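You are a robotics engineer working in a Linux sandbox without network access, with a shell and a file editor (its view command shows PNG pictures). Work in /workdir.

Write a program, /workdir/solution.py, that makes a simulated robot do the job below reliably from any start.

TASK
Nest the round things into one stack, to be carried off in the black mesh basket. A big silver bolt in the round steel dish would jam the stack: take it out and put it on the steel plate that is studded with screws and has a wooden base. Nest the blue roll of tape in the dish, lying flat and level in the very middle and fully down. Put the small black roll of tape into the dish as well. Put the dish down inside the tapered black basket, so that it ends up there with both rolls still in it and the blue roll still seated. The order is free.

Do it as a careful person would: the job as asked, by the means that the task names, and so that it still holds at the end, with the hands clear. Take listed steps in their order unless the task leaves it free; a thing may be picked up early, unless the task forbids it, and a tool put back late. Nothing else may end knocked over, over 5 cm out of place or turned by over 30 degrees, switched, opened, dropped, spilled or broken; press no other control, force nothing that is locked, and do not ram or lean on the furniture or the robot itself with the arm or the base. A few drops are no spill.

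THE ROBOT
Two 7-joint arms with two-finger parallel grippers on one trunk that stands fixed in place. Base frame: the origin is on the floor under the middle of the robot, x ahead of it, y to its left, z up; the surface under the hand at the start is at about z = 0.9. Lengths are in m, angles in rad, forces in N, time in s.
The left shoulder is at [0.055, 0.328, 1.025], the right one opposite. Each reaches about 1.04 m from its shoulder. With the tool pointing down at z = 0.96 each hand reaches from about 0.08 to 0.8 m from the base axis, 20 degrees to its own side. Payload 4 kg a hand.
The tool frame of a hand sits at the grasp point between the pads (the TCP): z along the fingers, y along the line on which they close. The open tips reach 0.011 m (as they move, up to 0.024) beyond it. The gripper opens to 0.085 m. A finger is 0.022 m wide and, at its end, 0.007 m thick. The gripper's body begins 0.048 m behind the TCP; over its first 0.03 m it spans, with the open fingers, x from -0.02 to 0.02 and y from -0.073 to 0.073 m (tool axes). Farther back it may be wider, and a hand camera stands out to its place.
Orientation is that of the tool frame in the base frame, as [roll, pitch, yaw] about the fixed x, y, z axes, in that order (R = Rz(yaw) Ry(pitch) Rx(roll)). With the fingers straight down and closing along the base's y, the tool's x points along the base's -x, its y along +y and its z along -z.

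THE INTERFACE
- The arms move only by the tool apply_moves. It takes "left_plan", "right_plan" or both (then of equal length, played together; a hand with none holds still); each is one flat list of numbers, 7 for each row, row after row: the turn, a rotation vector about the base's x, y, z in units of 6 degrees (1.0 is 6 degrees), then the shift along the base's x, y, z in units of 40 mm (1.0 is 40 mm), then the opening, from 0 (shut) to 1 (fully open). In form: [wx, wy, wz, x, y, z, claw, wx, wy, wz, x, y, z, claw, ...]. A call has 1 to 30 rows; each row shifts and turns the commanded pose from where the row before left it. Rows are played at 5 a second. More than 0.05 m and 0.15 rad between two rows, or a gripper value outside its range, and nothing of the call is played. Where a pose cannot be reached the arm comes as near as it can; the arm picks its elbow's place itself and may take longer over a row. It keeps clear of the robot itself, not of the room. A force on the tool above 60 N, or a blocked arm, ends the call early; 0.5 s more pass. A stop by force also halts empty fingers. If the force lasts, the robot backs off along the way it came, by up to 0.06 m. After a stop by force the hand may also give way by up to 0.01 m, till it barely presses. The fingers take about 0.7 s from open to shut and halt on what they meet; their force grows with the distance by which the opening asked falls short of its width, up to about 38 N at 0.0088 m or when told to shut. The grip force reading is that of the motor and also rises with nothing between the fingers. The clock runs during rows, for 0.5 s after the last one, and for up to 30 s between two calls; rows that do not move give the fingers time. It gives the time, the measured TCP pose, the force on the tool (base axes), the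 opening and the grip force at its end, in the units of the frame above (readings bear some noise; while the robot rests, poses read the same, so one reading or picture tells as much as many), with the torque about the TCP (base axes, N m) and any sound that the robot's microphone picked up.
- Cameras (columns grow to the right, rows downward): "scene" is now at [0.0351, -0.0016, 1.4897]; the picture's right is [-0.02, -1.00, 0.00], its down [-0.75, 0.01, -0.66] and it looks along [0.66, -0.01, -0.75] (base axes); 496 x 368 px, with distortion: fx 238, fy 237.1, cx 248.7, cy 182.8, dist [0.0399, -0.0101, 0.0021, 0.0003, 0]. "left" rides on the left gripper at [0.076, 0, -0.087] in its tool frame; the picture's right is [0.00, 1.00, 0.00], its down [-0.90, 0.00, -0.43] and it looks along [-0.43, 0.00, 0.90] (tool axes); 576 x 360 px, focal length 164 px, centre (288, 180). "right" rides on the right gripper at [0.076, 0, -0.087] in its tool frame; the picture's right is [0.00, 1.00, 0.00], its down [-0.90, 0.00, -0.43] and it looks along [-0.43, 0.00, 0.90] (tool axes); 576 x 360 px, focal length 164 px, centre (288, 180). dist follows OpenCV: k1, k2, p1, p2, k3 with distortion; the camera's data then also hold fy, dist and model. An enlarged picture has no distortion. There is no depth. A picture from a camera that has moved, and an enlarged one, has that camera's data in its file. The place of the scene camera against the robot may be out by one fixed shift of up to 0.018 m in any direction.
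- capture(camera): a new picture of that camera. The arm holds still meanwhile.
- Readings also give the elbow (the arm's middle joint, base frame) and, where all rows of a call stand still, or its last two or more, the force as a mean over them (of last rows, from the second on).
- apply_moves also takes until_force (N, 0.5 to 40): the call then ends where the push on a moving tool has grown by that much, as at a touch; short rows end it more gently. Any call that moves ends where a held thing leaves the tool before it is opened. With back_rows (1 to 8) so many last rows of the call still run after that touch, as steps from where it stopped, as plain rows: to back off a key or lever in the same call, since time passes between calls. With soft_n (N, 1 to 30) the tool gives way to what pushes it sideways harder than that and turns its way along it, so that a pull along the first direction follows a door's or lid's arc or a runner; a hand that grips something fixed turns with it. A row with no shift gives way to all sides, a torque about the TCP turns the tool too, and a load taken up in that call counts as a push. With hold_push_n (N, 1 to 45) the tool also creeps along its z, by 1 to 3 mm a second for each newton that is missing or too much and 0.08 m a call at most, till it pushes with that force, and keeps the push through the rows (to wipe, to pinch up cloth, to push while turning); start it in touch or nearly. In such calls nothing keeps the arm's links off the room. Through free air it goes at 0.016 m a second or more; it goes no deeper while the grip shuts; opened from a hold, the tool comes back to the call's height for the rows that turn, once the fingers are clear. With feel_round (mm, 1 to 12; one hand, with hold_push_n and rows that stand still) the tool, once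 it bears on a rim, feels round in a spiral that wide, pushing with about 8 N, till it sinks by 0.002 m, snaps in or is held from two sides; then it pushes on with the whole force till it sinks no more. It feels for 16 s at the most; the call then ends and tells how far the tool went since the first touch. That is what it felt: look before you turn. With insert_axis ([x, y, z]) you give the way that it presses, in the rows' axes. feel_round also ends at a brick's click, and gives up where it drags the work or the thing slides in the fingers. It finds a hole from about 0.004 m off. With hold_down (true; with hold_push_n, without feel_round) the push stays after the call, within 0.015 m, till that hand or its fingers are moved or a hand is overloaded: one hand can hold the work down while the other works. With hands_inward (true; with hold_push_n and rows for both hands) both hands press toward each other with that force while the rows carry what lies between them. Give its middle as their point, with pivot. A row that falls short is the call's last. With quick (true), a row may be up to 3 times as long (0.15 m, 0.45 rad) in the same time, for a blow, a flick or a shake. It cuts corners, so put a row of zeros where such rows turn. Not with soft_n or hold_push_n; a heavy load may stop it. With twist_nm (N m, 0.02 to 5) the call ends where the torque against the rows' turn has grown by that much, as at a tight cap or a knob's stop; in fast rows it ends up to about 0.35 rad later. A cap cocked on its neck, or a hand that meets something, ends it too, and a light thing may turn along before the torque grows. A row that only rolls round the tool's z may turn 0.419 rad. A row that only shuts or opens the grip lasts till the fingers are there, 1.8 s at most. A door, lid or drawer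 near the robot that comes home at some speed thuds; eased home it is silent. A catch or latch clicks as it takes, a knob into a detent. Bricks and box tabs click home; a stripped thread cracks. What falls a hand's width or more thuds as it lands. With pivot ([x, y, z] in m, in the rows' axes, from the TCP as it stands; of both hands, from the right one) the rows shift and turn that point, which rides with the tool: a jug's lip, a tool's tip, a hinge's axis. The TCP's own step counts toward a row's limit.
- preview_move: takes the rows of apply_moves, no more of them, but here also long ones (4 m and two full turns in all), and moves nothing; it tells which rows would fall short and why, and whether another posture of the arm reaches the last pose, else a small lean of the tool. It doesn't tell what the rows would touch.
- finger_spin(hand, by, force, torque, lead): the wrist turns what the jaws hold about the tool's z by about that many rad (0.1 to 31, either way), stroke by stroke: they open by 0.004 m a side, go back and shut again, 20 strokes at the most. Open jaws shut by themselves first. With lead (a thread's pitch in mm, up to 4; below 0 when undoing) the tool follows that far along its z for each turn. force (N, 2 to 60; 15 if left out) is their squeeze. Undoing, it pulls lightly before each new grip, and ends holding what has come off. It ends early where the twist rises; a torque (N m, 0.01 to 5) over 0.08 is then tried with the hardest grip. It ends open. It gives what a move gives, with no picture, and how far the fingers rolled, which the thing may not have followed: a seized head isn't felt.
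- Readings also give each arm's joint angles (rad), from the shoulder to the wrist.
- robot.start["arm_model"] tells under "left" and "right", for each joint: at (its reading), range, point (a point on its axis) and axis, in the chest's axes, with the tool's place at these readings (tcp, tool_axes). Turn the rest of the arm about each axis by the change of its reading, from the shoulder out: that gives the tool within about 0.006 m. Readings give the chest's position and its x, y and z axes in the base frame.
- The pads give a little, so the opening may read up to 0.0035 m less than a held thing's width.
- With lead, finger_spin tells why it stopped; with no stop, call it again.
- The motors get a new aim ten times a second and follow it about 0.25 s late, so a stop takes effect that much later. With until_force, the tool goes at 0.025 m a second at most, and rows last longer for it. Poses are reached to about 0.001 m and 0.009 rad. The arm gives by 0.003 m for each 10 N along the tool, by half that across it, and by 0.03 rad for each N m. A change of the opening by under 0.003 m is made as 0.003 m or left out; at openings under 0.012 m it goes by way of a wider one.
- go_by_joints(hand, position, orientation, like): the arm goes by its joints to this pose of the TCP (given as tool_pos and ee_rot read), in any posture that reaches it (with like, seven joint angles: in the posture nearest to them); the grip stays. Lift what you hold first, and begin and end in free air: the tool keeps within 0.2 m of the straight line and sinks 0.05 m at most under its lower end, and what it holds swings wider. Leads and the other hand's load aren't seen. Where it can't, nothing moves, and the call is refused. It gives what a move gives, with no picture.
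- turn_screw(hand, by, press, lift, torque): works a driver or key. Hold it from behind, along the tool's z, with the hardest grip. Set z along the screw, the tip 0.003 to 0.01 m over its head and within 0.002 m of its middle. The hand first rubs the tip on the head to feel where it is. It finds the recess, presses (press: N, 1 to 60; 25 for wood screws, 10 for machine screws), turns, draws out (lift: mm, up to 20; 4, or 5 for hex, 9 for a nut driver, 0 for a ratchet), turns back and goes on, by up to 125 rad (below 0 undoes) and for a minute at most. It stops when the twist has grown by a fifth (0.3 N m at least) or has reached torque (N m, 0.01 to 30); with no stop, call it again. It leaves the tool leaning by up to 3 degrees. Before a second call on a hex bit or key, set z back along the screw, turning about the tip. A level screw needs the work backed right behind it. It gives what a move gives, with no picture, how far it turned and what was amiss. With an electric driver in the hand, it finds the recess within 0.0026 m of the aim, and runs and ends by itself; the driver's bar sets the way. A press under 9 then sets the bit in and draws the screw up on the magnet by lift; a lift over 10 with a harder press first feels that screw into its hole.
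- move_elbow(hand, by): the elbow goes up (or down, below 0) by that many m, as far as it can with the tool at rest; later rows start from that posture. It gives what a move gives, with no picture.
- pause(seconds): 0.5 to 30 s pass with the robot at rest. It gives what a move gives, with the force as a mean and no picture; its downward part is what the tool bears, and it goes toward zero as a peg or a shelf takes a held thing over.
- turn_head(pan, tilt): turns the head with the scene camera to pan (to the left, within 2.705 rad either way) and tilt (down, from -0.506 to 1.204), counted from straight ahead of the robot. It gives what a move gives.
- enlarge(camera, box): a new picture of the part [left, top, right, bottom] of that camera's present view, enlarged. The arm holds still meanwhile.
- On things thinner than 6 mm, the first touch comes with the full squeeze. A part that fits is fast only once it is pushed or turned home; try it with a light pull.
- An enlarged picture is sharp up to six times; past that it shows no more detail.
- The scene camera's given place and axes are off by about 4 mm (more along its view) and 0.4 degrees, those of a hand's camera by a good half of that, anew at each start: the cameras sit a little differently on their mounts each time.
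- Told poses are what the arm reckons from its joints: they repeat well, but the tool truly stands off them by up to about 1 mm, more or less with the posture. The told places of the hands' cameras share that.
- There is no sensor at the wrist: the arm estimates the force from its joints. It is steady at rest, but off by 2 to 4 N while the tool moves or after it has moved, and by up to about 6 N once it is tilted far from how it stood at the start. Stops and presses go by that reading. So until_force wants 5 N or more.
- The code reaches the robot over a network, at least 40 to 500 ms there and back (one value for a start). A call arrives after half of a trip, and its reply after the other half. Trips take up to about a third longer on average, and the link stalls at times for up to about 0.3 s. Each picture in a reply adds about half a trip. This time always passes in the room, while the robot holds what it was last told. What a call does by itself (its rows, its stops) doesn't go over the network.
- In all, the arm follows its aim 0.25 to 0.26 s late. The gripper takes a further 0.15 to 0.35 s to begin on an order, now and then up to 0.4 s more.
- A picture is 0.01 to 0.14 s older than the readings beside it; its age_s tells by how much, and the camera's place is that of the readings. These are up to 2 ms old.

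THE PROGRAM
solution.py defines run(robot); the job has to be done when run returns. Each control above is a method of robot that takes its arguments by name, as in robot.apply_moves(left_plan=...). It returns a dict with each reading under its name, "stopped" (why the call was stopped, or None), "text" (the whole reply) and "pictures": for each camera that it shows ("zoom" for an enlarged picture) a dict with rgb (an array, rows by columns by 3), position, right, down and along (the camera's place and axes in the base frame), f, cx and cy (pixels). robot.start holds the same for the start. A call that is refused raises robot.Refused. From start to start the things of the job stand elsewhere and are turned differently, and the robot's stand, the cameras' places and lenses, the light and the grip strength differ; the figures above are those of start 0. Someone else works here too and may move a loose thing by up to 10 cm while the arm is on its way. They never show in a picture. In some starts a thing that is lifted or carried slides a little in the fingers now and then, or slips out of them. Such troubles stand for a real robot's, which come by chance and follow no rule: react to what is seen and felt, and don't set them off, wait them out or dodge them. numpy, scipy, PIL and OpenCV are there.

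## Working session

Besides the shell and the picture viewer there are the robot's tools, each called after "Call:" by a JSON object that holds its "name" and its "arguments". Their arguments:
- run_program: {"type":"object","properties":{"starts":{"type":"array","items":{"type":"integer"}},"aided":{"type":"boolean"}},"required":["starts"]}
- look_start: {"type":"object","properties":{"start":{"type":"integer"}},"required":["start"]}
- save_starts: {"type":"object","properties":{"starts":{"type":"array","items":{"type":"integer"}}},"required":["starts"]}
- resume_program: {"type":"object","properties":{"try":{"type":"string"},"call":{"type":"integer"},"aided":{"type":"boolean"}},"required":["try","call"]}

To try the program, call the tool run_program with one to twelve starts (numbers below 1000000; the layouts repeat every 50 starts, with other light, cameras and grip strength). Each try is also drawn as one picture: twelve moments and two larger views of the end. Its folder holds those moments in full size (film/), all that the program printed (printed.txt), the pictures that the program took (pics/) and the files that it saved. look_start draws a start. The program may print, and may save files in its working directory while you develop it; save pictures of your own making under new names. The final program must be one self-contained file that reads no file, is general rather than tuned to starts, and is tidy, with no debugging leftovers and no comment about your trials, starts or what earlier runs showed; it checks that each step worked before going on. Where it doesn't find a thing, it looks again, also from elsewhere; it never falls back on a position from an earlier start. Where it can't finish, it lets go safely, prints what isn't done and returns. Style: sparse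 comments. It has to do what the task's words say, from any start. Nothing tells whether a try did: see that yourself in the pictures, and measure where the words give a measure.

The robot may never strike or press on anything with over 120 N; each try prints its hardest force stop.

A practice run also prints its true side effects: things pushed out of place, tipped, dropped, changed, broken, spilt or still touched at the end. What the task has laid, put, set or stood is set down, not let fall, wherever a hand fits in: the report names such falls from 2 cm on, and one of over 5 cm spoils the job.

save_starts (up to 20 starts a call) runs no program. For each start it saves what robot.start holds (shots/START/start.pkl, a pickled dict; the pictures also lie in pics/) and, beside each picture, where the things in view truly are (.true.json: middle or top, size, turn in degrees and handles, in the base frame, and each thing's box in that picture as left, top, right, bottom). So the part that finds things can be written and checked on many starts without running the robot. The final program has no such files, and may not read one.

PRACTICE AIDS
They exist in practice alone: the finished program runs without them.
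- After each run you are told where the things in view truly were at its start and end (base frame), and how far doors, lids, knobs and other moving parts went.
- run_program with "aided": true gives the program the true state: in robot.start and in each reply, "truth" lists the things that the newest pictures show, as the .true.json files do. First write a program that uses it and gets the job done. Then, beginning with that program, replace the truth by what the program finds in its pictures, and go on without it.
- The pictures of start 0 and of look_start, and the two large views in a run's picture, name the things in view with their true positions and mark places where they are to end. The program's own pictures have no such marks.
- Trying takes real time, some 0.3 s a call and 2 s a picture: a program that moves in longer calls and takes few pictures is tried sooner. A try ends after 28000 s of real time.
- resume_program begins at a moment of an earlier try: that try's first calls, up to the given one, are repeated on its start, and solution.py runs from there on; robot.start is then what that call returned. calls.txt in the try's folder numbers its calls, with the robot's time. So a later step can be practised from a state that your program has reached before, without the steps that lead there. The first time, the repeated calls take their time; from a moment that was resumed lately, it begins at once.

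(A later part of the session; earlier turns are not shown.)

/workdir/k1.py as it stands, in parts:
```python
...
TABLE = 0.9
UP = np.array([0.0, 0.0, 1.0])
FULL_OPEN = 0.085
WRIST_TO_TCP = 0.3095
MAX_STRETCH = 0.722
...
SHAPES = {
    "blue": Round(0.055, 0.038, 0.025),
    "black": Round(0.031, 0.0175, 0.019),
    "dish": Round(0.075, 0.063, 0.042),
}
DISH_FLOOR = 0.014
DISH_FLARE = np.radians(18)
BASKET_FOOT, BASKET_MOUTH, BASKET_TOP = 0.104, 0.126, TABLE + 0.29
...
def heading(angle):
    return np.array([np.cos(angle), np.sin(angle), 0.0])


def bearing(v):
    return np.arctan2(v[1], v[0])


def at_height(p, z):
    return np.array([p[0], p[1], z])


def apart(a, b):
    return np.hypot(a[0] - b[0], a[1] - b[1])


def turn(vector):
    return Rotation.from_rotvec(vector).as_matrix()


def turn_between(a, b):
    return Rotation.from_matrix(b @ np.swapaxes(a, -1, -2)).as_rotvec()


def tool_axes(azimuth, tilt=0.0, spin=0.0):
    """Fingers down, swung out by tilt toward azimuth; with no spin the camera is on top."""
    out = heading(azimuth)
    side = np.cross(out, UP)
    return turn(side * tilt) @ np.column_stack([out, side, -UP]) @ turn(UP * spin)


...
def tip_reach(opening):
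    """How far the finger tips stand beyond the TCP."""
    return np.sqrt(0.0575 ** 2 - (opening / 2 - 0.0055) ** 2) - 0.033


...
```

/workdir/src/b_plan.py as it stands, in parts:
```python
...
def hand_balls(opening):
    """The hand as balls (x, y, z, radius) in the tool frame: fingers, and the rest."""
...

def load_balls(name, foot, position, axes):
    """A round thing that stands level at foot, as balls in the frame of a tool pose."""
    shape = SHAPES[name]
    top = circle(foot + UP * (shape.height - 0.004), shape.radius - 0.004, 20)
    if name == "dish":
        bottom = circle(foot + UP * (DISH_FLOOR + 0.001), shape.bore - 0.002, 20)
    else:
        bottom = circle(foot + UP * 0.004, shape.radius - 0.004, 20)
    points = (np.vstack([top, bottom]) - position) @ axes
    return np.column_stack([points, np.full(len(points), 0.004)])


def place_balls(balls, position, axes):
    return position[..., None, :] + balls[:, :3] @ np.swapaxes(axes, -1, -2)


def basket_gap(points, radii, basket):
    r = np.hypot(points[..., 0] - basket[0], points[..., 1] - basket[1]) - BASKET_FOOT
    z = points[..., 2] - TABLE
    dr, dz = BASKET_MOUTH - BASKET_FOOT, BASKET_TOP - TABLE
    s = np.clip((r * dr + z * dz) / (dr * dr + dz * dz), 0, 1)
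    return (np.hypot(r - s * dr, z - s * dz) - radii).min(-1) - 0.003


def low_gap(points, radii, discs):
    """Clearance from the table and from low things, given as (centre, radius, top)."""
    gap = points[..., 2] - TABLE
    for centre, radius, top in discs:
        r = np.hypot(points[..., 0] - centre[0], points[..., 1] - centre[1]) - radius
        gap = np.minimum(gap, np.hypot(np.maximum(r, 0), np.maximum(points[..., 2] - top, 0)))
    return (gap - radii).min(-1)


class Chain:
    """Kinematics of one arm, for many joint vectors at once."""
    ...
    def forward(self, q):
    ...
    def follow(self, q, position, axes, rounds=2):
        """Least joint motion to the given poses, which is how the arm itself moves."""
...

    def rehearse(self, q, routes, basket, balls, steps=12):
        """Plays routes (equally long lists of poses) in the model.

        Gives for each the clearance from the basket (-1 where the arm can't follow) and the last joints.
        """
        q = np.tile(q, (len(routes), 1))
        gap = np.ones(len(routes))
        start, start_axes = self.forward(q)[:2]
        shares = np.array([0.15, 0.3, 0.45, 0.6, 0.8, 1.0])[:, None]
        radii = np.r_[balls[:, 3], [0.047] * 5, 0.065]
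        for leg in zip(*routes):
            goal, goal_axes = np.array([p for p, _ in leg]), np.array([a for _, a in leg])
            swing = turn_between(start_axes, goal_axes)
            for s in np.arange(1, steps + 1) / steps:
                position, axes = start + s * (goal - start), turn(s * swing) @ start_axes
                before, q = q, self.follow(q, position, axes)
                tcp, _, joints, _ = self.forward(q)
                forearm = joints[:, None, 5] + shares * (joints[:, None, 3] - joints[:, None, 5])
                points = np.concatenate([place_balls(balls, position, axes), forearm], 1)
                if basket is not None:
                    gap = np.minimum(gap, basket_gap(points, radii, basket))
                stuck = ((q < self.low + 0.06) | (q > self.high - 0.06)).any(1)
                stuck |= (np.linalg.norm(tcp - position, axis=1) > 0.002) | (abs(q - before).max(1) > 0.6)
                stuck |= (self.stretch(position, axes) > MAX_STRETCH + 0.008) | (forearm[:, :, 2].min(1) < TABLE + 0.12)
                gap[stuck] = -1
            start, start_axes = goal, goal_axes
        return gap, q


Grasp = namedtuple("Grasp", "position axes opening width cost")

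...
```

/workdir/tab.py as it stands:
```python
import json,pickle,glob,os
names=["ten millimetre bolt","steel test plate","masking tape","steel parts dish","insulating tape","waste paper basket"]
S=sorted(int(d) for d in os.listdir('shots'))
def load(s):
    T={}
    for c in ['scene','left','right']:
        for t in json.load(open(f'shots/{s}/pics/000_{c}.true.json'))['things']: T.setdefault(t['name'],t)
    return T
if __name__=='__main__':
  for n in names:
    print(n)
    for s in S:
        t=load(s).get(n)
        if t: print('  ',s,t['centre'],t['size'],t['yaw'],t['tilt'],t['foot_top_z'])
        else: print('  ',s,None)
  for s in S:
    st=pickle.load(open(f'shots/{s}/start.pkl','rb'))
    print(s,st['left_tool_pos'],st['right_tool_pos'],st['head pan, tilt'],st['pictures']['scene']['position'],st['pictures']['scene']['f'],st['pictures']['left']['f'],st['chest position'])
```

View /workdir/v/a.png

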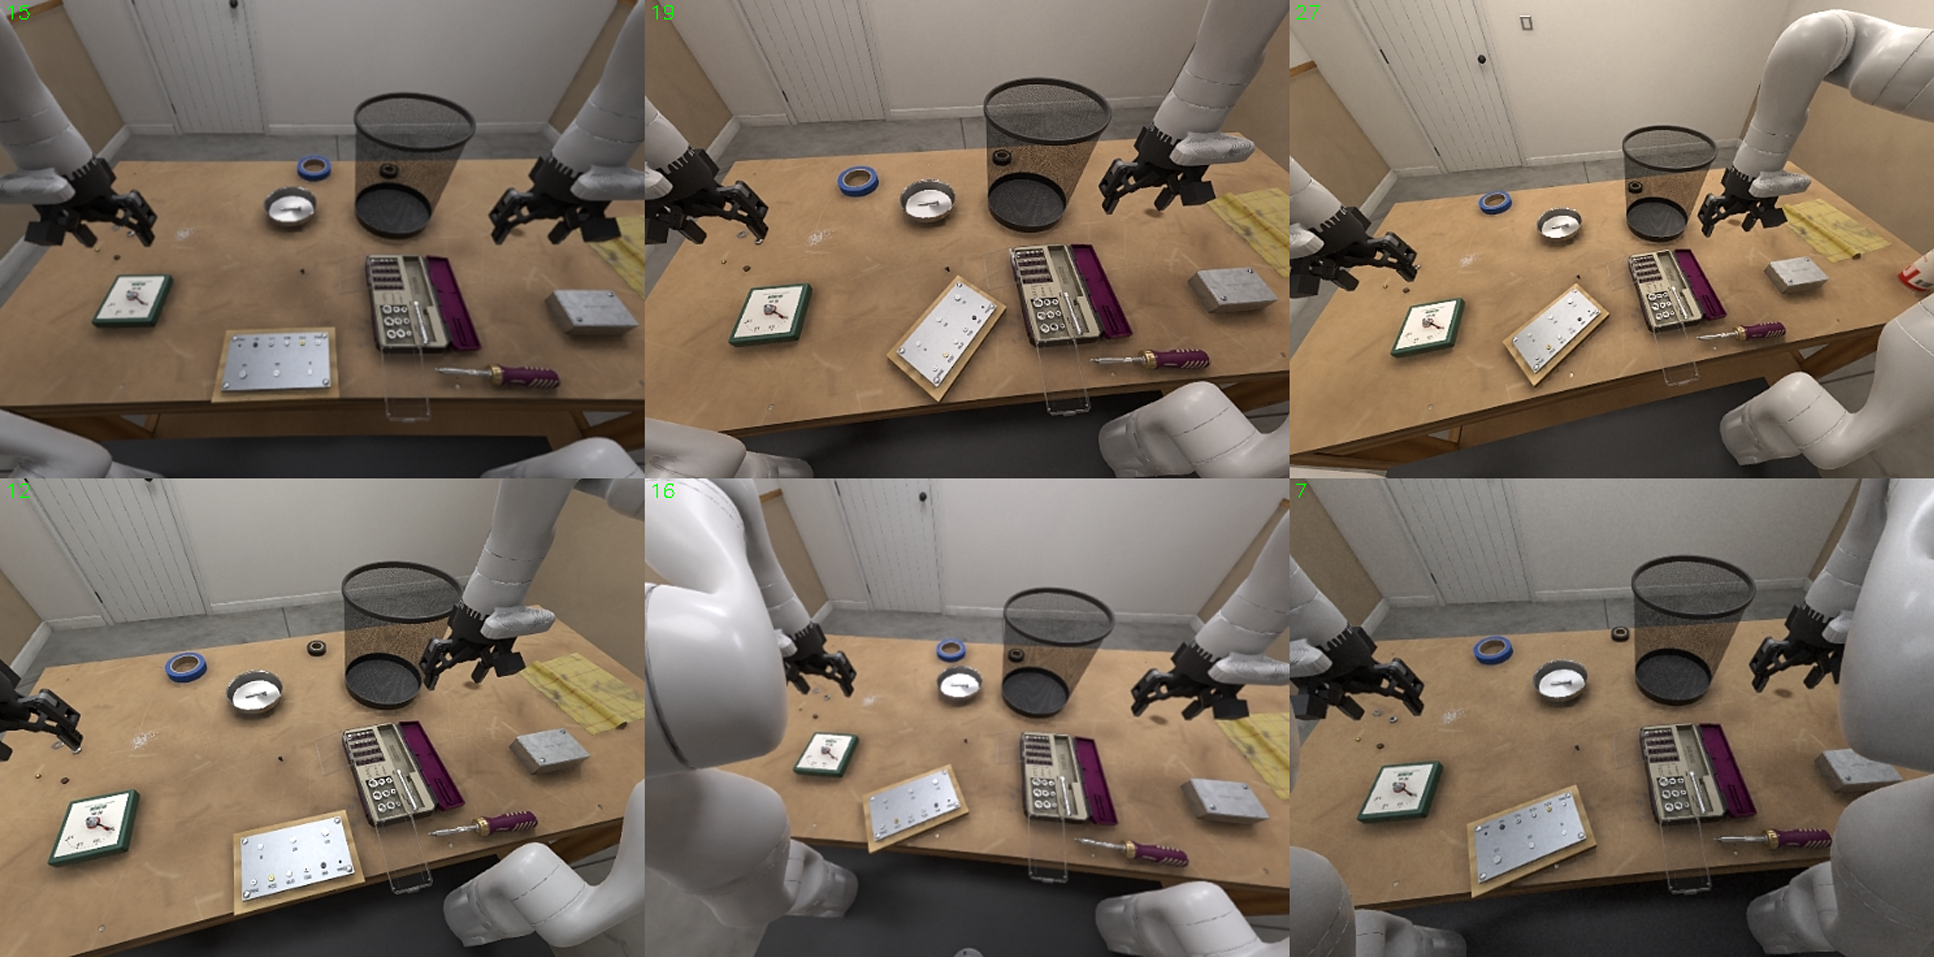

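```bash
cd /workdir; python3 - <<'E'
s=open('src/b_plan.py').read()
i=s.index('Grasp = namedtuple')
s=s[:i]+'''# ---------------------------------------------------------------- planning

Grasp = namedtuple("Grasp", "position axes opening width cost")


def roll_grasps(name, foot):
    """Pinches across the whole roll or on its wall, the tool swung out about the closing line."""
    shape = SHAPES[name]
    wall = shape.radius - shape.bore + 0.003
    middle = shape.radius - wall / 2
    if name == "black":
        ways = [(0.0, FULL_OPEN, 2 * shape.radius, 0.015, 0.0)]
        ways += [(side * middle, 0.03, wall, 0.0105, 0.8) for side in (-1, 1)]
    else:
        ways = [(side * middle, 0.044, wall, 0.019, 0.0) for side in (-1, 1)]
    for azimuth in np.radians(np.arange(-120, 121, 4)):
        for tilt in np.radians(np.arange(9, 67, 3)):
            axes = tool_axes(azimuth, tilt)
            for offset, opening, width, depth, cost in ways:
                behind, ahead = depth * np.tan(tilt), min(depth / np.tan(tilt), FINGER_WIDTH * np.cos(tilt))
                corner = foot + axes[:, 1] * offset + UP * (shape.height - depth)
                corner += heading(azimuth) * (behind - ahead) * (0.5 if offset else 0.25)
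                position = corner + axes[:, 0] * FINGER_WIDTH / 2 - axes[:, 2] * tip_reach(width)
                yield Grasp(position, axes, opening, width, cost + tilt)


def spread_grasps(name, foot):
    """Upright holds from inside the bore."""
    narrow, _, depth = SPREADS[name]
    position = foot + UP * (SHAPES[name].height - depth + tip_reach(narrow))
    for azimuth in np.radians(np.arange(-90, 121, 15)):
        yield Grasp(position, tool_axes(azimuth), narrow, narrow, 0.0)


def dish_grasps(foot, pitches=(0.0,)):
    """Pinches on the rim with the pads along the flared wall."""
    shape = SHAPES["dish"]
    for azimuth in np.radians(np.arange(0, 360, 7.5)):
        rim = foot - heading(azimuth) * (shape.radius - 0.0025) + UP * shape.height
        for spin in (-np.pi / 2, np.pi / 2):
            square = tool_axes(azimuth, DISH_FLARE, spin)
            for pitch in pitches:
                axes = square @ turn([0, pitch, 0])
                depth = 0.021 - FINGER_WIDTH / 2 * abs(np.sin(pitch))
                position = rim + square[:, 2] * depth - axes[:, 2] * tip_reach(0.005)
                yield Grasp(position, axes, 0.028, 0.005, 2 * abs(pitch))


def bolt_grasps(foot, direction):
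    """Pinches across the shank, next to the head."""
    for yaw in bearing(direction) + np.array([0, np.pi]):
        for azimuth in np.radians(np.arange(0, 360, 15)):
            for tilt in np.radians([0, 4, 8, 12, 16, 20, 25, 30, 36]):
                axes = tool_axes(azimuth, tilt, azimuth - yaw)
                if abs(axes[2, 1]) < 0.3:
                    rise = 0.0022 + FINGER_WIDTH / 2 * abs(axes[2, 0]) + 0.016 * abs(axes[2, 1])
                    tip = foot + direction * 0.003 + UP * rise - heading(azimuth) * 0.004 * np.tan(tilt)
                    position = tip - axes[:, 2] * tip_reach(0.01)
                    yield Grasp(position, axes, 0.03, 0.01, 2 * tilt + 3 * abs(axes[2, 1]))


def carried_to(grasp, foot, spot, angle, cost=0.0):
    """The same hold on a thing that has gone from foot to spot and turned by angle."""
    swing = turn(UP * angle)
    return grasp._replace(position=spot + swing @ (grasp.position - foot), axes=swing @ grasp.axes, cost=cost)


def approach(position, axes):
    """The poses that lead to a grasp or a set-down: a stand-off to look from, one just above, and itself."""
    over = position + UP * 0.03
    return [(over - axes[:, 2] * 0.04 + UP * 0.02, axes), (over, axes), (position, axes)]


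def detours(start, goal, count):
    """Pairs of via poses between two poses, the plainest first."""
    rng = np.random.default_rng(count)
    swing = turn_between(start[1], goal[1])
    height = max(start[0][2], goal[0][2], TABLE + 0.17)
    for i in range(count):
        pair = []
        for end, share in ((start, 1 / 3), (goal, 2 / 3)):
            position = at_height(start[0] + share * (goal[0] - start[0]), height)
            if i == 1:
                position = end[0] - end[1][:, 2] * 0.12 + UP * 0.04
            elif i > 1:
                position = end[0] + rng.random() * (position - end[0]) + rng.uniform([-0.25, -0.2, 0], [0.05, 0.2, 0.15])
                share = rng.choice([share, round(share)])
            pair.append((position, turn(swing * share) @ start[1]))
        yield pair


def best_route(chain, q, endings, costs, basket, balls, need, tries):
    """The best way from joints q through one of the endings (lists of poses): its index, poses and clearance."""
    start = tuple(v[0] for v in chain.forward(q[None])[:2])
    index, routes, prices = [], [], []
    for i, (ending, cost) in enumerate(zip(endings, costs)):
        for vias in detours(start, ending[0], tries):
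            corners = np.array([start[0], vias[0][0], vias[1][0], ending[0][0]])
            index.append(i)
            routes.append(vias + ending)
            prices.append(cost + np.linalg.norm(np.diff(corners, axis=0), axis=1).sum())
    gaps, last = chain.rehearse(q, routes, basket, balls)
    gap = gaps.min(1)
    merit = 20 * np.minimum(gap, 0.04) + 20 * np.minimum(gaps[:, 1:3].min(1), 0.05) - prices - 0.1 * abs(last[:, 6])
    merit[gap < need] = -np.inf
    best = int(np.argmax(merit))
    return (index[best], routes[best], gap[best]) if np.isfinite(merit[best]) else None


def rank_grasps(chain, grasps, basket, discs, need):
    """The grasps that are in reach and leave room for the hand and forearm, as (price, grasp), best first."""
    rated = []
    for opening in {g.opening for g in grasps}:
        group = [g for g in grasps if g.opening == opening]
        position, axes = np.array([g.position for g in group]), np.array([g.axes for g in group])
        fingers, body = hand_balls(opening)
        tips, points = place_balls(fingers, position, axes), place_balls(body, position, axes)
        wrist = position - WRIST_TO_TCP * axes[:, :, 2]
        forearm = wrist[:, None] + np.array([[0.08], [0.16], [0.24]]) * (chain.shoulder + UP * 0.3 - wrist)[:, None]
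        room = np.min([basket_gap(points, body[:, 3], basket), basket_gap(tips, fingers[:, 3], basket),
                       basket_gap(forearm, FOREARM, basket), trunk_gap(points, body[:, 3]),
                       low_gap(points, body[:, 3], discs), low_gap(tips, fingers[:, 3], discs, -np.inf)], 0)
        stretch = np.maximum(chain.stretch(position, axes), chain.stretch(position + UP * 0.03, axes))
        offset = position - chain.shoulder
        skew = 1 - (offset[:, :2] * axes[:, :2, 2]).sum(1) / np.hypot(*offset[:, :2].T)
        twist = 1 - (offset[:, :2] * axes[:, :2, 0]).sum(1) / np.hypot(*offset[:, :2].T)
        price = np.array([g.cost for g in group]) - 30 * np.minimum(room, 0.03) + 0.5 * skew + 0.1 * twist
        price += 15 * np.maximum(stretch - 0.7, 0)
        rated += [(p, g) for p, g, ok in zip(price, group, (room > need) & (stretch < MAX_STRETCH)) if ok]
    return sorted(rated, key=lambda item: item[0])


Plan = namedtuple("Plan", "grasp route price")


def plan_grasp(chain, q, grasps, basket, discs, load=None, need=0.006):
    """The best of the grasps that the arm can get to from joints q."""
    rated = rank_grasps(chain, grasps, basket, discs, need)
    best = None
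    for batch, tries in ((rated[:12], 6), (rated[:24], 25), (rated[24::1 + len(rated) // 50], 12)):
        for opening in {g.opening for _, g in batch}:
            group = [(p, g) for p, g in batch if g.opening == opening]
            found = best_route(chain, q, [approach(g.position, g.axes) for _, g in group], [p for p, _ in group],
                               basket, loaded(opening, load), need, tries)
            if found:
                price, grasp = group[found[0]]
                plan = Plan(grasp, found[1], price - 30 * min(found[2], 0.03))
                best = plan if best is None or plan.price < best.price else best
        if best and best.price < rated[0][0] - 0.6:
            break
    return best


def basket_descent(chain, basket, balls, position, tilt, spin):
    """Poses from above the basket's mouth down to the given place in it, leaning as far as the reach needs."""
    azimuth = bearing(basket - chain.shoulder)
    out, side = heading(azimuth), heading(azimuth + np.pi / 2)
    grid = np.stack(np.meshgrid(np.arange(-4, 5) * 0.004, np.arange(-1, 2) * 0.004, np.radians(np.arange(0, 13, 2))), -1)
    ahead, aside, more = grid.reshape(-1, 3).T
    poses = [(position, tool_axes(azimuth, tilt, spin))]
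    while place_balls(balls, *poses[0])[:, 2].min() < BASKET_TOP + 0.035:
        places = position + UP * 0.035 + ahead[:, None] * out + aside[:, None] * side
        axes = turn(-side * (tilt + more)[:, None]) @ tool_axes(azimuth, 0.0, spin)
        gap = basket_gap(place_balls(balls, places, axes), balls[:, 3], basket)
        merit = np.minimum(gap, 0.025) - 0.08 * np.hypot(ahead, aside) - 0.01 * more
        merit -= 3 * np.maximum(chain.stretch(places, axes) - 0.7, 0) + 0.5 * np.maximum(chain.wrist_bend(places, axes) - 1.85, 0)
        best = np.argmax(merit)
        position, tilt = places[best], tilt + more[best]
        poses.insert(0, (position, axes[best]))
    return poses


def home_pose(chain):
    out = np.sign(chain.shoulder[1]) * np.radians(35)
    return at_height(chain.shoulder + heading(out) * 0.38, TABLE + 0.22), tool_axes(out)


def home_joints(chain, swivel=0.0):
    seed = np.array([[-np.radians(35) + swivel, 0.2, swivel, 1.5, 0.0, 1.4, 0.0]])
    return chain.follow(seed, *(v[None] for v in home_pose(chain)), 20)[0]


'''
s=s.replace('''def load_balls(''','''def loaded(opening, load=None):
    return np.vstack(hand_balls(opening) + (() if load is None else (load,)))


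def load_balls(''')
s=s.replace('''def low_gap(points, radii, discs):
    """Clearance from the table and from low things, given as (centre, radius, top)."""
    gap = points[..., 2] - TABLE
''','''def trunk_gap(points, radii):
    return (np.hypot(points[..., 0], np.maximum(abs(points[..., 1]) - 0.05, 0)) - 0.09 - radii).min(-1)


def low_gap(points, radii, discs, floor=TABLE):
    """Clearance from the table and from low things, given as (centre, radius, top)."""
    gap = points[..., 2] - floor
''')
i=s.index('    def rehearse'); j=s.index('# ---------------------------------------------------------------- planning')
s=s[:i]+'''    def wrist_bend(self, position, axes):
        """The angle between forearm and tool with the elbow up."""
        line = position - WRIST_TO_TCP * axes[..., 2] - self.shoulder
        length = np.linalg.norm(line, axis=-1)
        upper, fore = np.linalg.norm(self.points[[3, 5]] - self.points[[1, 3]], axis=1)
        at_wrist = np.arccos(np.clip((length ** 2 + fore ** 2 - upper ** 2) / (2 * length * fore), -1, 1))
        return np.arcsin(line[..., 2] / length) - at_wrist - np.arcsin(np.clip(axes[..., 2, 2], -1, 1))

    def rehearse(self, q, routes, basket, balls):
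        """Plays routes (equally long lists of poses) in the model.

        Gives the clearance on each leg of each route (-1 where the arm can't follow) and the last joints.
        """
        q = np.tile(q, (len(routes), 1))
        gaps = []
        start, start_axes = self.forward(q)[:2]
        shares = np.array([0.15, 0.3, 0.45, 0.6, 0.8, 1.0])[:, None]
        radii = np.r_[balls[:, 3], [FOREARM] * 5, 0.065]
        for leg in zip(*routes):
            goal, goal_axes = np.array([p for p, _ in leg]), np.array([a for _, a in leg])
            swing = turn_between(start_axes, goal_axes)
            steps = 2 + int(max(np.linalg.norm(goal - start, axis=1).mean() / 0.02, abs(swing).max() / 0.15))
            gap = np.ones(len(routes))
            for s in np.arange(1, steps + 1) / steps:
                position, axes = start + s * (goal - start), turn(s * swing) @ start_axes
                before, q = q, self.follow(q, position, axes)
                tcp, _, joints, _ = self.forward(q)
                forearm = joints[:, None, 5] + shares * (joints[:, None, 3] - joints[:, None, 5])
                points = np.concatenate([place_balls(balls, position, axes), forearm], 1)
                gap = np.min([gap, basket_gap(points, radii, basket), trunk_gap(points, radii)], 0)
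                stuck = ((q < self.low + 0.06) | (q > self.high - 0.06)).any(1)
                stuck |= (np.linalg.norm(tcp - position, axis=1) > 0.003) | (abs(q - before).max(1) > 0.6)
                stuck |= self.stretch(position, axes) > MAX_STRETCH + 0.008
                gap[stuck | (forearm[:, :, 2].min(1) < TABLE + 0.12)] = -1
            gaps.append(gap)
            start, start_axes = goal, goal_axes
        return np.array(gaps).T, q


'''+s[j:]
open('src/b_plan.py','w').write(s)
a=open('src/a_base.py').read()
a=a.replace('WRIST_TO_TCP = 0.3095','FINGER_WIDTH = 0.022\nFOREARM = 0.045\nWRIST_TO_TCP = 0.3095')
a=a.replace('DISH_FLOOR = 0.014','# Holds from inside a roll: opening to go in, opening to hold, depth of the tips.\nSPREADS = {"blue": (0.036, 0.072, 0.017), "black": (0.0, 0.022, 0.013)}\nDISH_FLOOR = 0.014')
open('src/a_base.py','w').write(a)
E
cat src/a_base.py src/b_plan.py > k1.py; cat > t_plan2.py <<'E'
from k1 import *
import k1
import pickle,time,sys
from tab import load,S
np.set_printoptions(precision=3,suppress=True,linewidth=160)
st=pickle.load(open('shots/0/start.pkl','rb'))
C={h:Chain(st,h) for h in('left','right')}
for s in (15,19,27,16,12):
    T=load(s); g=lambda n:at_height(T[n]['centre'],TABLE)
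    bk=g('waste paper basket')
    G=list(roll_grasps('black',g('insulating tape')))
    for h in C:
      for sw in(0,-1):
            H=home_joints(C[h],sw)
            t=time.time(); r=plan_grasp(C[h],H,G,bk,[],need=0.004)
            if r:
                gr,route,price=r; gap,q=C[h].rehearse(H,[route],bk,loaded(gr.opening))
                z=gr.axes[:,2]
                print(s,sw,f'{h[0]} az{np.degrees(bearing(z)):4.0f} t{np.degrees(np.arccos(-z[2])):3.0f} o{gr.opening*1000:.0f} p{price:5.2f}',gap[0],f'{time.time()-t:.1f}s')
c=C['right']
for bk in([.616,-.32,.9],[.68,-.15,.9]):
  bk=np.array(bk); u=heading(bearing(bk-c.shoulder))
  f=np.array([.6,.1,.9]); g=[g for g in dish_grasps(f)][1]
  ld=load_balls('dish',f,g.position,g.axes); b=loaded(.005,ld)
  for tilt,spin,pos,b in((np.radians(12),-np.pi/2,bk+u*.05+UP*.11,b),(0,0,bk+UP*.08,loaded(.07,load_balls('blue',f,f+UP*.025,tool_axes(0))))):
    P=basket_descent(c,bk,b,pos,tilt,spin)
    for p,a in P: print((p-bk),f'{np.degrees(np.arccos(-a[2,2])):.0f} gap {basket_gap(place_balls(b,p,a),b[:,3],bk):.3f} st {c.stretch(p,a):.3f} bend {c.wrist_bend(p,a):.2f}')
    print()
E
python3 t_plan2.py
```

```text
15 0 r az  60 t 60 o30 p 1.14 [0.194 0.098 0.021 0.021 0.024] 0.7s
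15 -1 r az  60 t 60 o30 p 1.14 [0.253 0.098 0.021 0.021 0.024] 0.7s
19 0 l az -52 t 57 o30 p 0.31 [0.157 0.148 0.026 0.028 0.035] 1.1s
19 -1 l az -52 t 57 o30 p 0.31 [0.211 0.148 0.026 0.028 0.035] 1.1s
19 0 r az  64 t 57 o30 p 0.93 [0.12  0.056 0.015 0.02  0.029] 0.9s
19 -1 r az  64 t 57 o30 p 0.93 [0.099 0.056 0.015 0.02  0.029] 0.9s
16 0 l az -56 t 51 o30 p 0.13 [0.166 0.135 0.029 0.029 0.032] 0.7s
16 -1 l az -56 t 51 o30 p 0.13 [0.224 0.135 0.029 0.029 0.032] 0.7s
16 0 r az  72 t 63 o30 p 1.63 [0.042 0.048 0.005 0.01  0.017] 0.8s
16 -1 r az  72 t 63 o30 p 1.65 [0.089 0.069 0.004 0.01  0.017] 0.7s
12 0 l az -40 t 45 o85 p-0.84 [0.159 0.166 0.051 0.052 0.057] 0.2s
12 -1 l az -40 t 45 o85 p-0.84 [0.213 0.213 0.051 0.052 0.057] 0.2s
12 0 r az -40 t 39 o85 p-0.43 [0.027 0.029 0.019 0.041 0.035] 1.0s
12 -1 r az -40 t 39 o85 p-0.12 [0.027 0.029 0.019 0.015 0.009] 1.0s
[ 0.046 -0.007  0.46 ] 42 gap 0.082 st 0.692 bend 1.39
[ 0.046 -0.007  0.425] 36 gap 0.063 st 0.696 bend 1.47
[ 0.046 -0.007  0.39 ] 30 gap 0.048 st 0.699 bend 1.55
[ 0.046 -0.007  0.355] 26 gap 0.041 st 0.693 bend 1.55
[ 0.046 -0.007  0.32 ] 20 gap 0.037 st 0.698 bend 1.62
[ 0.046 -0.007  0.285] 18 gap 0.034 st 0.684 bend 1.55
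[ 0.046 -0.007  0.25 ] 18 gap 0.031 st 0.662 bend 1.42
[ 0.046 -0.007  0.215] 18 gap 0.028 st 0.640 bend 1.30
[ 0.046 -0.007  0.18 ] 18 gap 0.026 st 0.620 bend 1.19
[ 0.038 -0.003  0.145] 18 gap 0.021 st 0.594 bend 1.07
[0.05  0.001 0.11 ] 12 gap 0.010 st 0.618 bend 1.17

[-0.016 -0.     0.395] 24 gap 0.090 st 0.694 bend 1.68
[-0.016 -0.     0.36 ] 18 gap 0.069 st 0.695 bend 1.73
[-0.016 -0.     0.325] 12 gap 0.057 st 0.696 bend 1.79
[-0.016 -0.     0.29 ] 6 gap 0.052 st 0.698 bend 1.84
[-0.012 -0.     0.255] 2 gap 0.052 st 0.695 bend 1.83
[-0.012 -0.     0.22 ] 0 gap 0.039 st 0.682 bend 1.76
[-0.012 -0.     0.185] 0 gap 0.033 st 0.662 bend 1.64
[-0.012 -0.     0.15 ] 0 gap 0.030 st 0.643 bend 1.52
[-0.012 -0.     0.115] 0 gap 0.028 st 0.626 bend 1.42
[0.   0.   0.08] 0 gap 0.013 st 0.620 bend 1.35

[0.031 0.001 0.495] 54 gap 0.102 st 0.700 bend 1.17
[0.031 0.001 0.46 ] 50 gap 0.078 st 0.694 bend 1.18
[0.031 0.001 0.425] 44 gap 0.058 st 0.700 bend 1.28
[0.035 0.002 0.39 ] 40 gap 0.045 st 0.698 bend 1.31
[0.039 0.003 0.355] 36 gap 0.040 st 0.698 bend 1.33
[0.043 0.004 0.32 ] 32 gap 0.038 st 0.699 bend 1.36
[0.043 0.004 0.285] 28 gap 0.035 st 0.698 bend 1.38
[0.043 0.004 0.25 ] 24 gap 0.031 st 0.698 bend 1.40
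[0.043 0.004 0.215] 20 gap 0.027 st 0.699 bend 1.43
[0.046 0.005 0.18 ] 18 gap 0.026 st 0.695 bend 1.40
[0.038 0.007 0.145] 18 gap 0.021 st 0.671 bend 1.25
[0.048 0.014 0.11 ] 12 gap 0.010 st 0.698 bend 1.41

[-0.023 -0.007  0.395] 34 gap 0.086 st 0.695 bend 1.45
[-0.023 -0.007  0.36 ] 28 gap 0.065 st 0.700 bend 1.53
[-0.019 -0.005  0.325] 24 gap 0.055 st 0.698 bend 1.54
[-0.015 -0.004  0.29 ] 20 gap 0.053 st 0.698 bend 1.56
[-0.012 -0.003  0.255] 16 gap 0.044 st 0.699 bend 1.58
[-0.012 -0.003  0.22 ] 12 gap 0.037 st 0.698 bend 1.60
[-0.012 -0.003  0.185] 8 gap 0.039 st 0.699 bend 1.62
[-0.008 -0.002  0.15 ] 6 gap 0.037 st 0.695 bend 1.58
[-0.008 -0.002  0.115] 2 gap 0.027 st 0.699 bend 1.61
[0.   0.   0.08] 0 gap 0.013 st 0.702 bend 1.61
```

```bash
cd /workdir; cat > t3.py <<'E'
from k1 import *
import pickle,time,sys
from tab import load,S
np.set_printoptions(precision=3,suppress=True,linewidth=160)
st=pickle.load(open('shots/0/start.pkl','rb'))
c=Chain(st,'right'); T=load(27); g=lambda n:at_height(T[n]['centre'],TABLE)
bk=g('waste paper basket'); G=list(roll_grasps('black',g('insulating tape')))
R=rank_grasps(c,G,bk,[],0.0); print(len(R))
for p,gr in R[:14]:
    z=gr.axes[:,2]; f,b=hand_balls(gr.opening); P=place_balls(b,gr.position,gr.axes)
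    print(f'{p:.2f} az{np.degrees(bearing(z)):4.0f} t{np.degrees(np.arccos(-z[2])):3.0f} o{gr.opening*1000:.0f} st {c.stretch(gr.position,gr.axes):.3f}',f'{basket_gap(P,b[:,3],bk):.3f} {low_gap(P,b[:,3],[]):.3f}',end=' ')
    for sw in (0,-.7,-1.4):
        A=approach(gr.position,gr.axes)
        gap,q=c.rehearse(home_joints(c,sw),[[(np.array([.6,-.6,1.1]),tool_axes(0.3,.6))]+A],bk,loaded(gr.opening)); print(gap[0],end=' ')
    print()
E
python3 t3.py
```

```text
48
1.41 az -52 t 63 o85 st 0.698 0.001 0.011 [ 0.127 -0.047 -0.008 -0.001] [ 0.127 -0.047 -0.008 -0.001] [ 0.127 -0.047 -0.008 -0.001] 
1.41 az -52 t 60 o85 st 0.701 0.001 0.016 [ 0.127 -0.05  -0.008 -0.001] [ 0.127 -0.05  -0.008 -0.001] [ 0.127 -0.05  -0.008 -0.001] 
1.42 az -52 t 57 o85 st 0.704 0.001 0.022 [ 0.127 -0.048 -0.008 -0.001] [ 0.127 -0.048 -0.008 -0.001] [ 0.127 -0.048 -0.008 -0.001] 
1.43 az -44 t 54 o30 st 0.695 0.020 0.032 [ 0.141 -0.05   0.007  0.019] [ 0.141 -0.05   0.007  0.019] [ 0.141 -0.05   0.006  0.007] 
1.44 az -52 t 54 o85 st 0.708 0.001 0.028 [ 0.127 -0.045 -0.008 -0.001] [ 0.127 -0.045 -0.008 -0.001] [ 0.127 -0.045 -0.008 -0.001] 
1.45 az -52 t 66 o85 st 0.696 0.001 0.005 [ 0.127 -0.052 -0.007 -0.001] [ 0.127 -0.052 -0.007 -0.001] [ 0.127 -0.052 -0.007 -0.001] 
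1.46 az -52 t 51 o85 st 0.713 0.001 0.033 [ 0.127 -0.048 -0.008 -0.   ] [ 0.127 -0.048 -0.008 -0.   ] [ 0.127 -0.048 -0.008 -0.   ] 
1.51 az -44 t 57 o30 st 0.690 0.019 0.030 [ 0.141 -0.044  0.007  0.018] [ 0.141 -0.044  0.007  0.018] [ 0.141 -0.044  0.007  0.016] 
1.54 az -48 t 60 o30 st 0.703 0.024 0.024 [ 0.141 -0.045  0.013  0.023] [ 0.141 -0.045  0.013  0.023] [ 0.141 -0.045  0.013  0.023] 
1.55 az -48 t 57 o30 st 0.708 0.024 0.030 [ 0.141 -0.052  0.013  0.023] [ 0.141 -0.052  0.013  0.023] [ 0.141 -0.052  0.013  0.021] 
1.57 az -56 t 63 o85 st 0.717 0.006 0.011 [ 0.127 -0.051 -0.002  0.004] [ 0.127 -0.051 -0.002  0.004] [ 0.127 -0.051 -0.002  0.004] 
1.58 az -44 t 60 o30 st 0.685 0.019 0.024 [ 0.141 -0.053  0.007  0.017] [ 0.141 -0.053  0.007  0.017] [ 0.141 -0.053  0.007  0.017] 
1.58 az -48 t 54 o30 st 0.712 0.025 0.032 [ 0.141 -0.044  0.013  0.023] [ 0.141 -0.044  0.013  0.023] [ 0.141 -0.044  0.012  0.013] 
1.60 az -40 t 54 o30 st 0.678 0.014 0.032 [ 0.141 -0.046  0.002  0.012] [ 0.141 -0.046  0.002  0.012] [ 0.141 -0.046  0.002  0.002] 
```

```bash
cd /workdir; python3 - <<'E'
s=open('src/b_plan.py').read()
i=s.index('def approach('); j=s.index('def rank_grasps')
s=s[:i]+'''def approach(grasp, basket):
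    """The poses that lead to a grasp or a set-down: a stand-off to look from, one just above, and itself."""
    position, axes = grasp.position, grasp.axes
    over = position + UP * grasp.rise
    away = heading(bearing(position - 0.12 * axes[:, 2] - basket)) * (0.02 if apart(position, basket) < 0.27 else 0.0)
    return [(over - axes[:, 2] * 0.04 + UP * 0.02 + away, axes), (over, axes), (position, axes)]


def detours(chain, start, goal, basket, count):
    """Triples of via poses between two poses, the plainest first."""
    rng = np.random.default_rng(count)
    swing = turn_between(start[1], goal[1])
    height = max(start[0][2], goal[0][2], TABLE + 0.17)
    yield [(at_height(start[0] + s * (goal[0] - start[0]), height), turn(swing * s) @ start[1]) for s in (0.3, 0.5, 0.7)]
    for i in range(1, count):
        scatter = rng.uniform(-1, 1, (3, 3)) * min(1, (i - 1) / 5)
        ends = []
        for (position, axes), noise in zip((start, goal), scatter):
            back = np.clip(position[0] - 0.45, 0, 0.12)
            clear = -axes[:, 2] + 0.25 * heading(bearing(position - 0.12 * axes[:, 2] - basket)) + 0.3 * noise
            position = position + back * clear
            ends.append((at_height(position, np.clip(position[2], TABLE + 0.13, start[0][2] + goal[0][2] - TABLE)), axes))
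        weight = np.maximum([ends[0][0][0] - 0.4, ends[1][0][0] - 0.4], 0.02)
        hub = np.array([0.4, np.average([ends[0][0][1], ends[1][0][1]], weights=weight), height + 0.02])
        hub += scatter[2] * [0.12, 0.15, 0.06]
        plain = tool_axes(bearing(hub - chain.shoulder), np.radians(15))
        yield [ends[0], (hub, plain if i % 2 else turn(swing / 2) @ start[1]), ends[1]]


def best_route(chain, q, endings, costs, basket, balls, need, tries):
    """The best way from joints q through one of the endings (lists of poses): its index, poses and clearance."""
    start = tuple(v[0] for v in chain.forward(q[None])[:2])
    index, routes, prices = [], [], []
    for i, (ending, cost) in enumerate(zip(endings, costs)):
        for vias in detours(chain, start, ending[0], basket, tries):
            corners = np.array([p for p, _ in [start] + vias + ending[:1]])
            index.append(i)
            routes.append(vias + ending)
            prices.append(cost + np.linalg.norm(np.diff(corners, axis=0), axis=1).sum())
    gaps, last = chain.rehearse(q, routes, basket, balls)
    gap = gaps.min(1)
    merit = 20 * np.minimum(gap, 0.04) + 20 * np.minimum(gaps[:, 1:3].min(1), 0.05) - prices - 0.1 * abs(last[:, 6])
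    merit[gap < need] = -np.inf
    best = int(np.argmax(merit))
    return (index[best], routes[best], gap[best]) if np.isfinite(merit[best]) else None


'''+s[j:]
s=s.replace('"position axes opening width cost"','"position axes opening width rise cost"')
s=s.replace("yield Grasp(position, axes, opening, width, cost + tilt)","yield Grasp(position, axes, opening, width, depth + 0.01, cost + tilt)")
s=s.replace("narrow, narrow, 0.0)","narrow, narrow, depth + 0.01, 0.0)")
s=s.replace("0.028, 0.005, 2 *","0.028, 0.005, 0.032, 2 *")
s=s.replace("0.03, 0.01, 2 * tilt","0.03, 0.01, 0.035, 2 * tilt")
s=s.replace("[approach(g.position, g.axes) for","[approach(g, basket) for")
s=s.replace("""        stretch = np.maximum(chain.stretch(position, axes), chain.stretch(position + UP * 0.03, axes))
""","""        rise = np.array([g.rise for g in group])[:, None] * UP
        room = np.minimum(room, basket_gap(points + rise[:, None], body[:, 3], basket))
        stretch = np.maximum(chain.stretch(position, axes), chain.stretch(position + rise, axes))
""")
open('src/b_plan.py','w').write(s)
E
cat src/a_base.py src/b_plan.py > k1.py; sed -i 's/^c=C.*/sys.exit()/' t_plan2.py; python3 t_plan2.py
```

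```text
15 0 r az  56 t 60 o30 p 0.95 [0.182 0.132 0.055 0.035 0.02  0.02 ] 0.7s
15 -1 r az  56 t 60 o30 p 0.95 [0.235 0.14  0.055 0.035 0.02  0.02 ] 0.8s
19 0 l az -52 t 57 o30 p 0.19 [0.16  0.165 0.138 0.046 0.035 0.035] 0.8s
19 -1 l az -52 t 57 o30 p 0.19 [0.215 0.237 0.138 0.046 0.035 0.035] 0.8s
19 0 r az  64 t 60 o30 p 0.61 [0.182 0.113 0.029 0.039 0.029 0.03 ] 1.0s
19 -1 r az  64 t 60 o30 p 0.61 [0.21  0.113 0.029 0.039 0.029 0.03 ] 1.0s
27 0 r az -48 t 63 o30 p 1.01 [0.182 0.096 0.034 0.032 0.023 0.023] 0.8s
27 -1 r az  56 t 63 o30 p 1.30 [0.192 0.139 0.028 0.024 0.016 0.017] 0.8s
16 0 l az -56 t 48 o30 p 0.05 [0.17  0.177 0.125 0.048 0.032 0.032] 0.2s
16 -1 l az -56 t 48 o30 p 0.05 [0.229 0.234 0.125 0.048 0.032 0.032] 0.2s
16 0 r az -36 t 57 o30 p 1.47 [0.182 0.094 0.029 0.018 0.011 0.011] 0.8s
16 -1 r az -40 t 66 o30 p 1.54 [0.235 0.026 0.042 0.025 0.015 0.015] 0.8s
12 0 l az -40 t 45 o85 p-0.84 [0.161 0.165 0.185 0.071 0.056 0.057] 0.2s
12 -1 l az -44 t 45 o85 p-0.83 [0.218 0.239 0.207 0.075 0.058 0.059] 0.2s
12 0 r az -28 t 39 o85 p-0.82 [0.136 0.035 0.039 0.059 0.04  0.034] 0.2s
12 -1 r az -40 t 39 o85 p-0.53 [0.136 0.047 0.037 0.058 0.028 0.022] 1.2s
```

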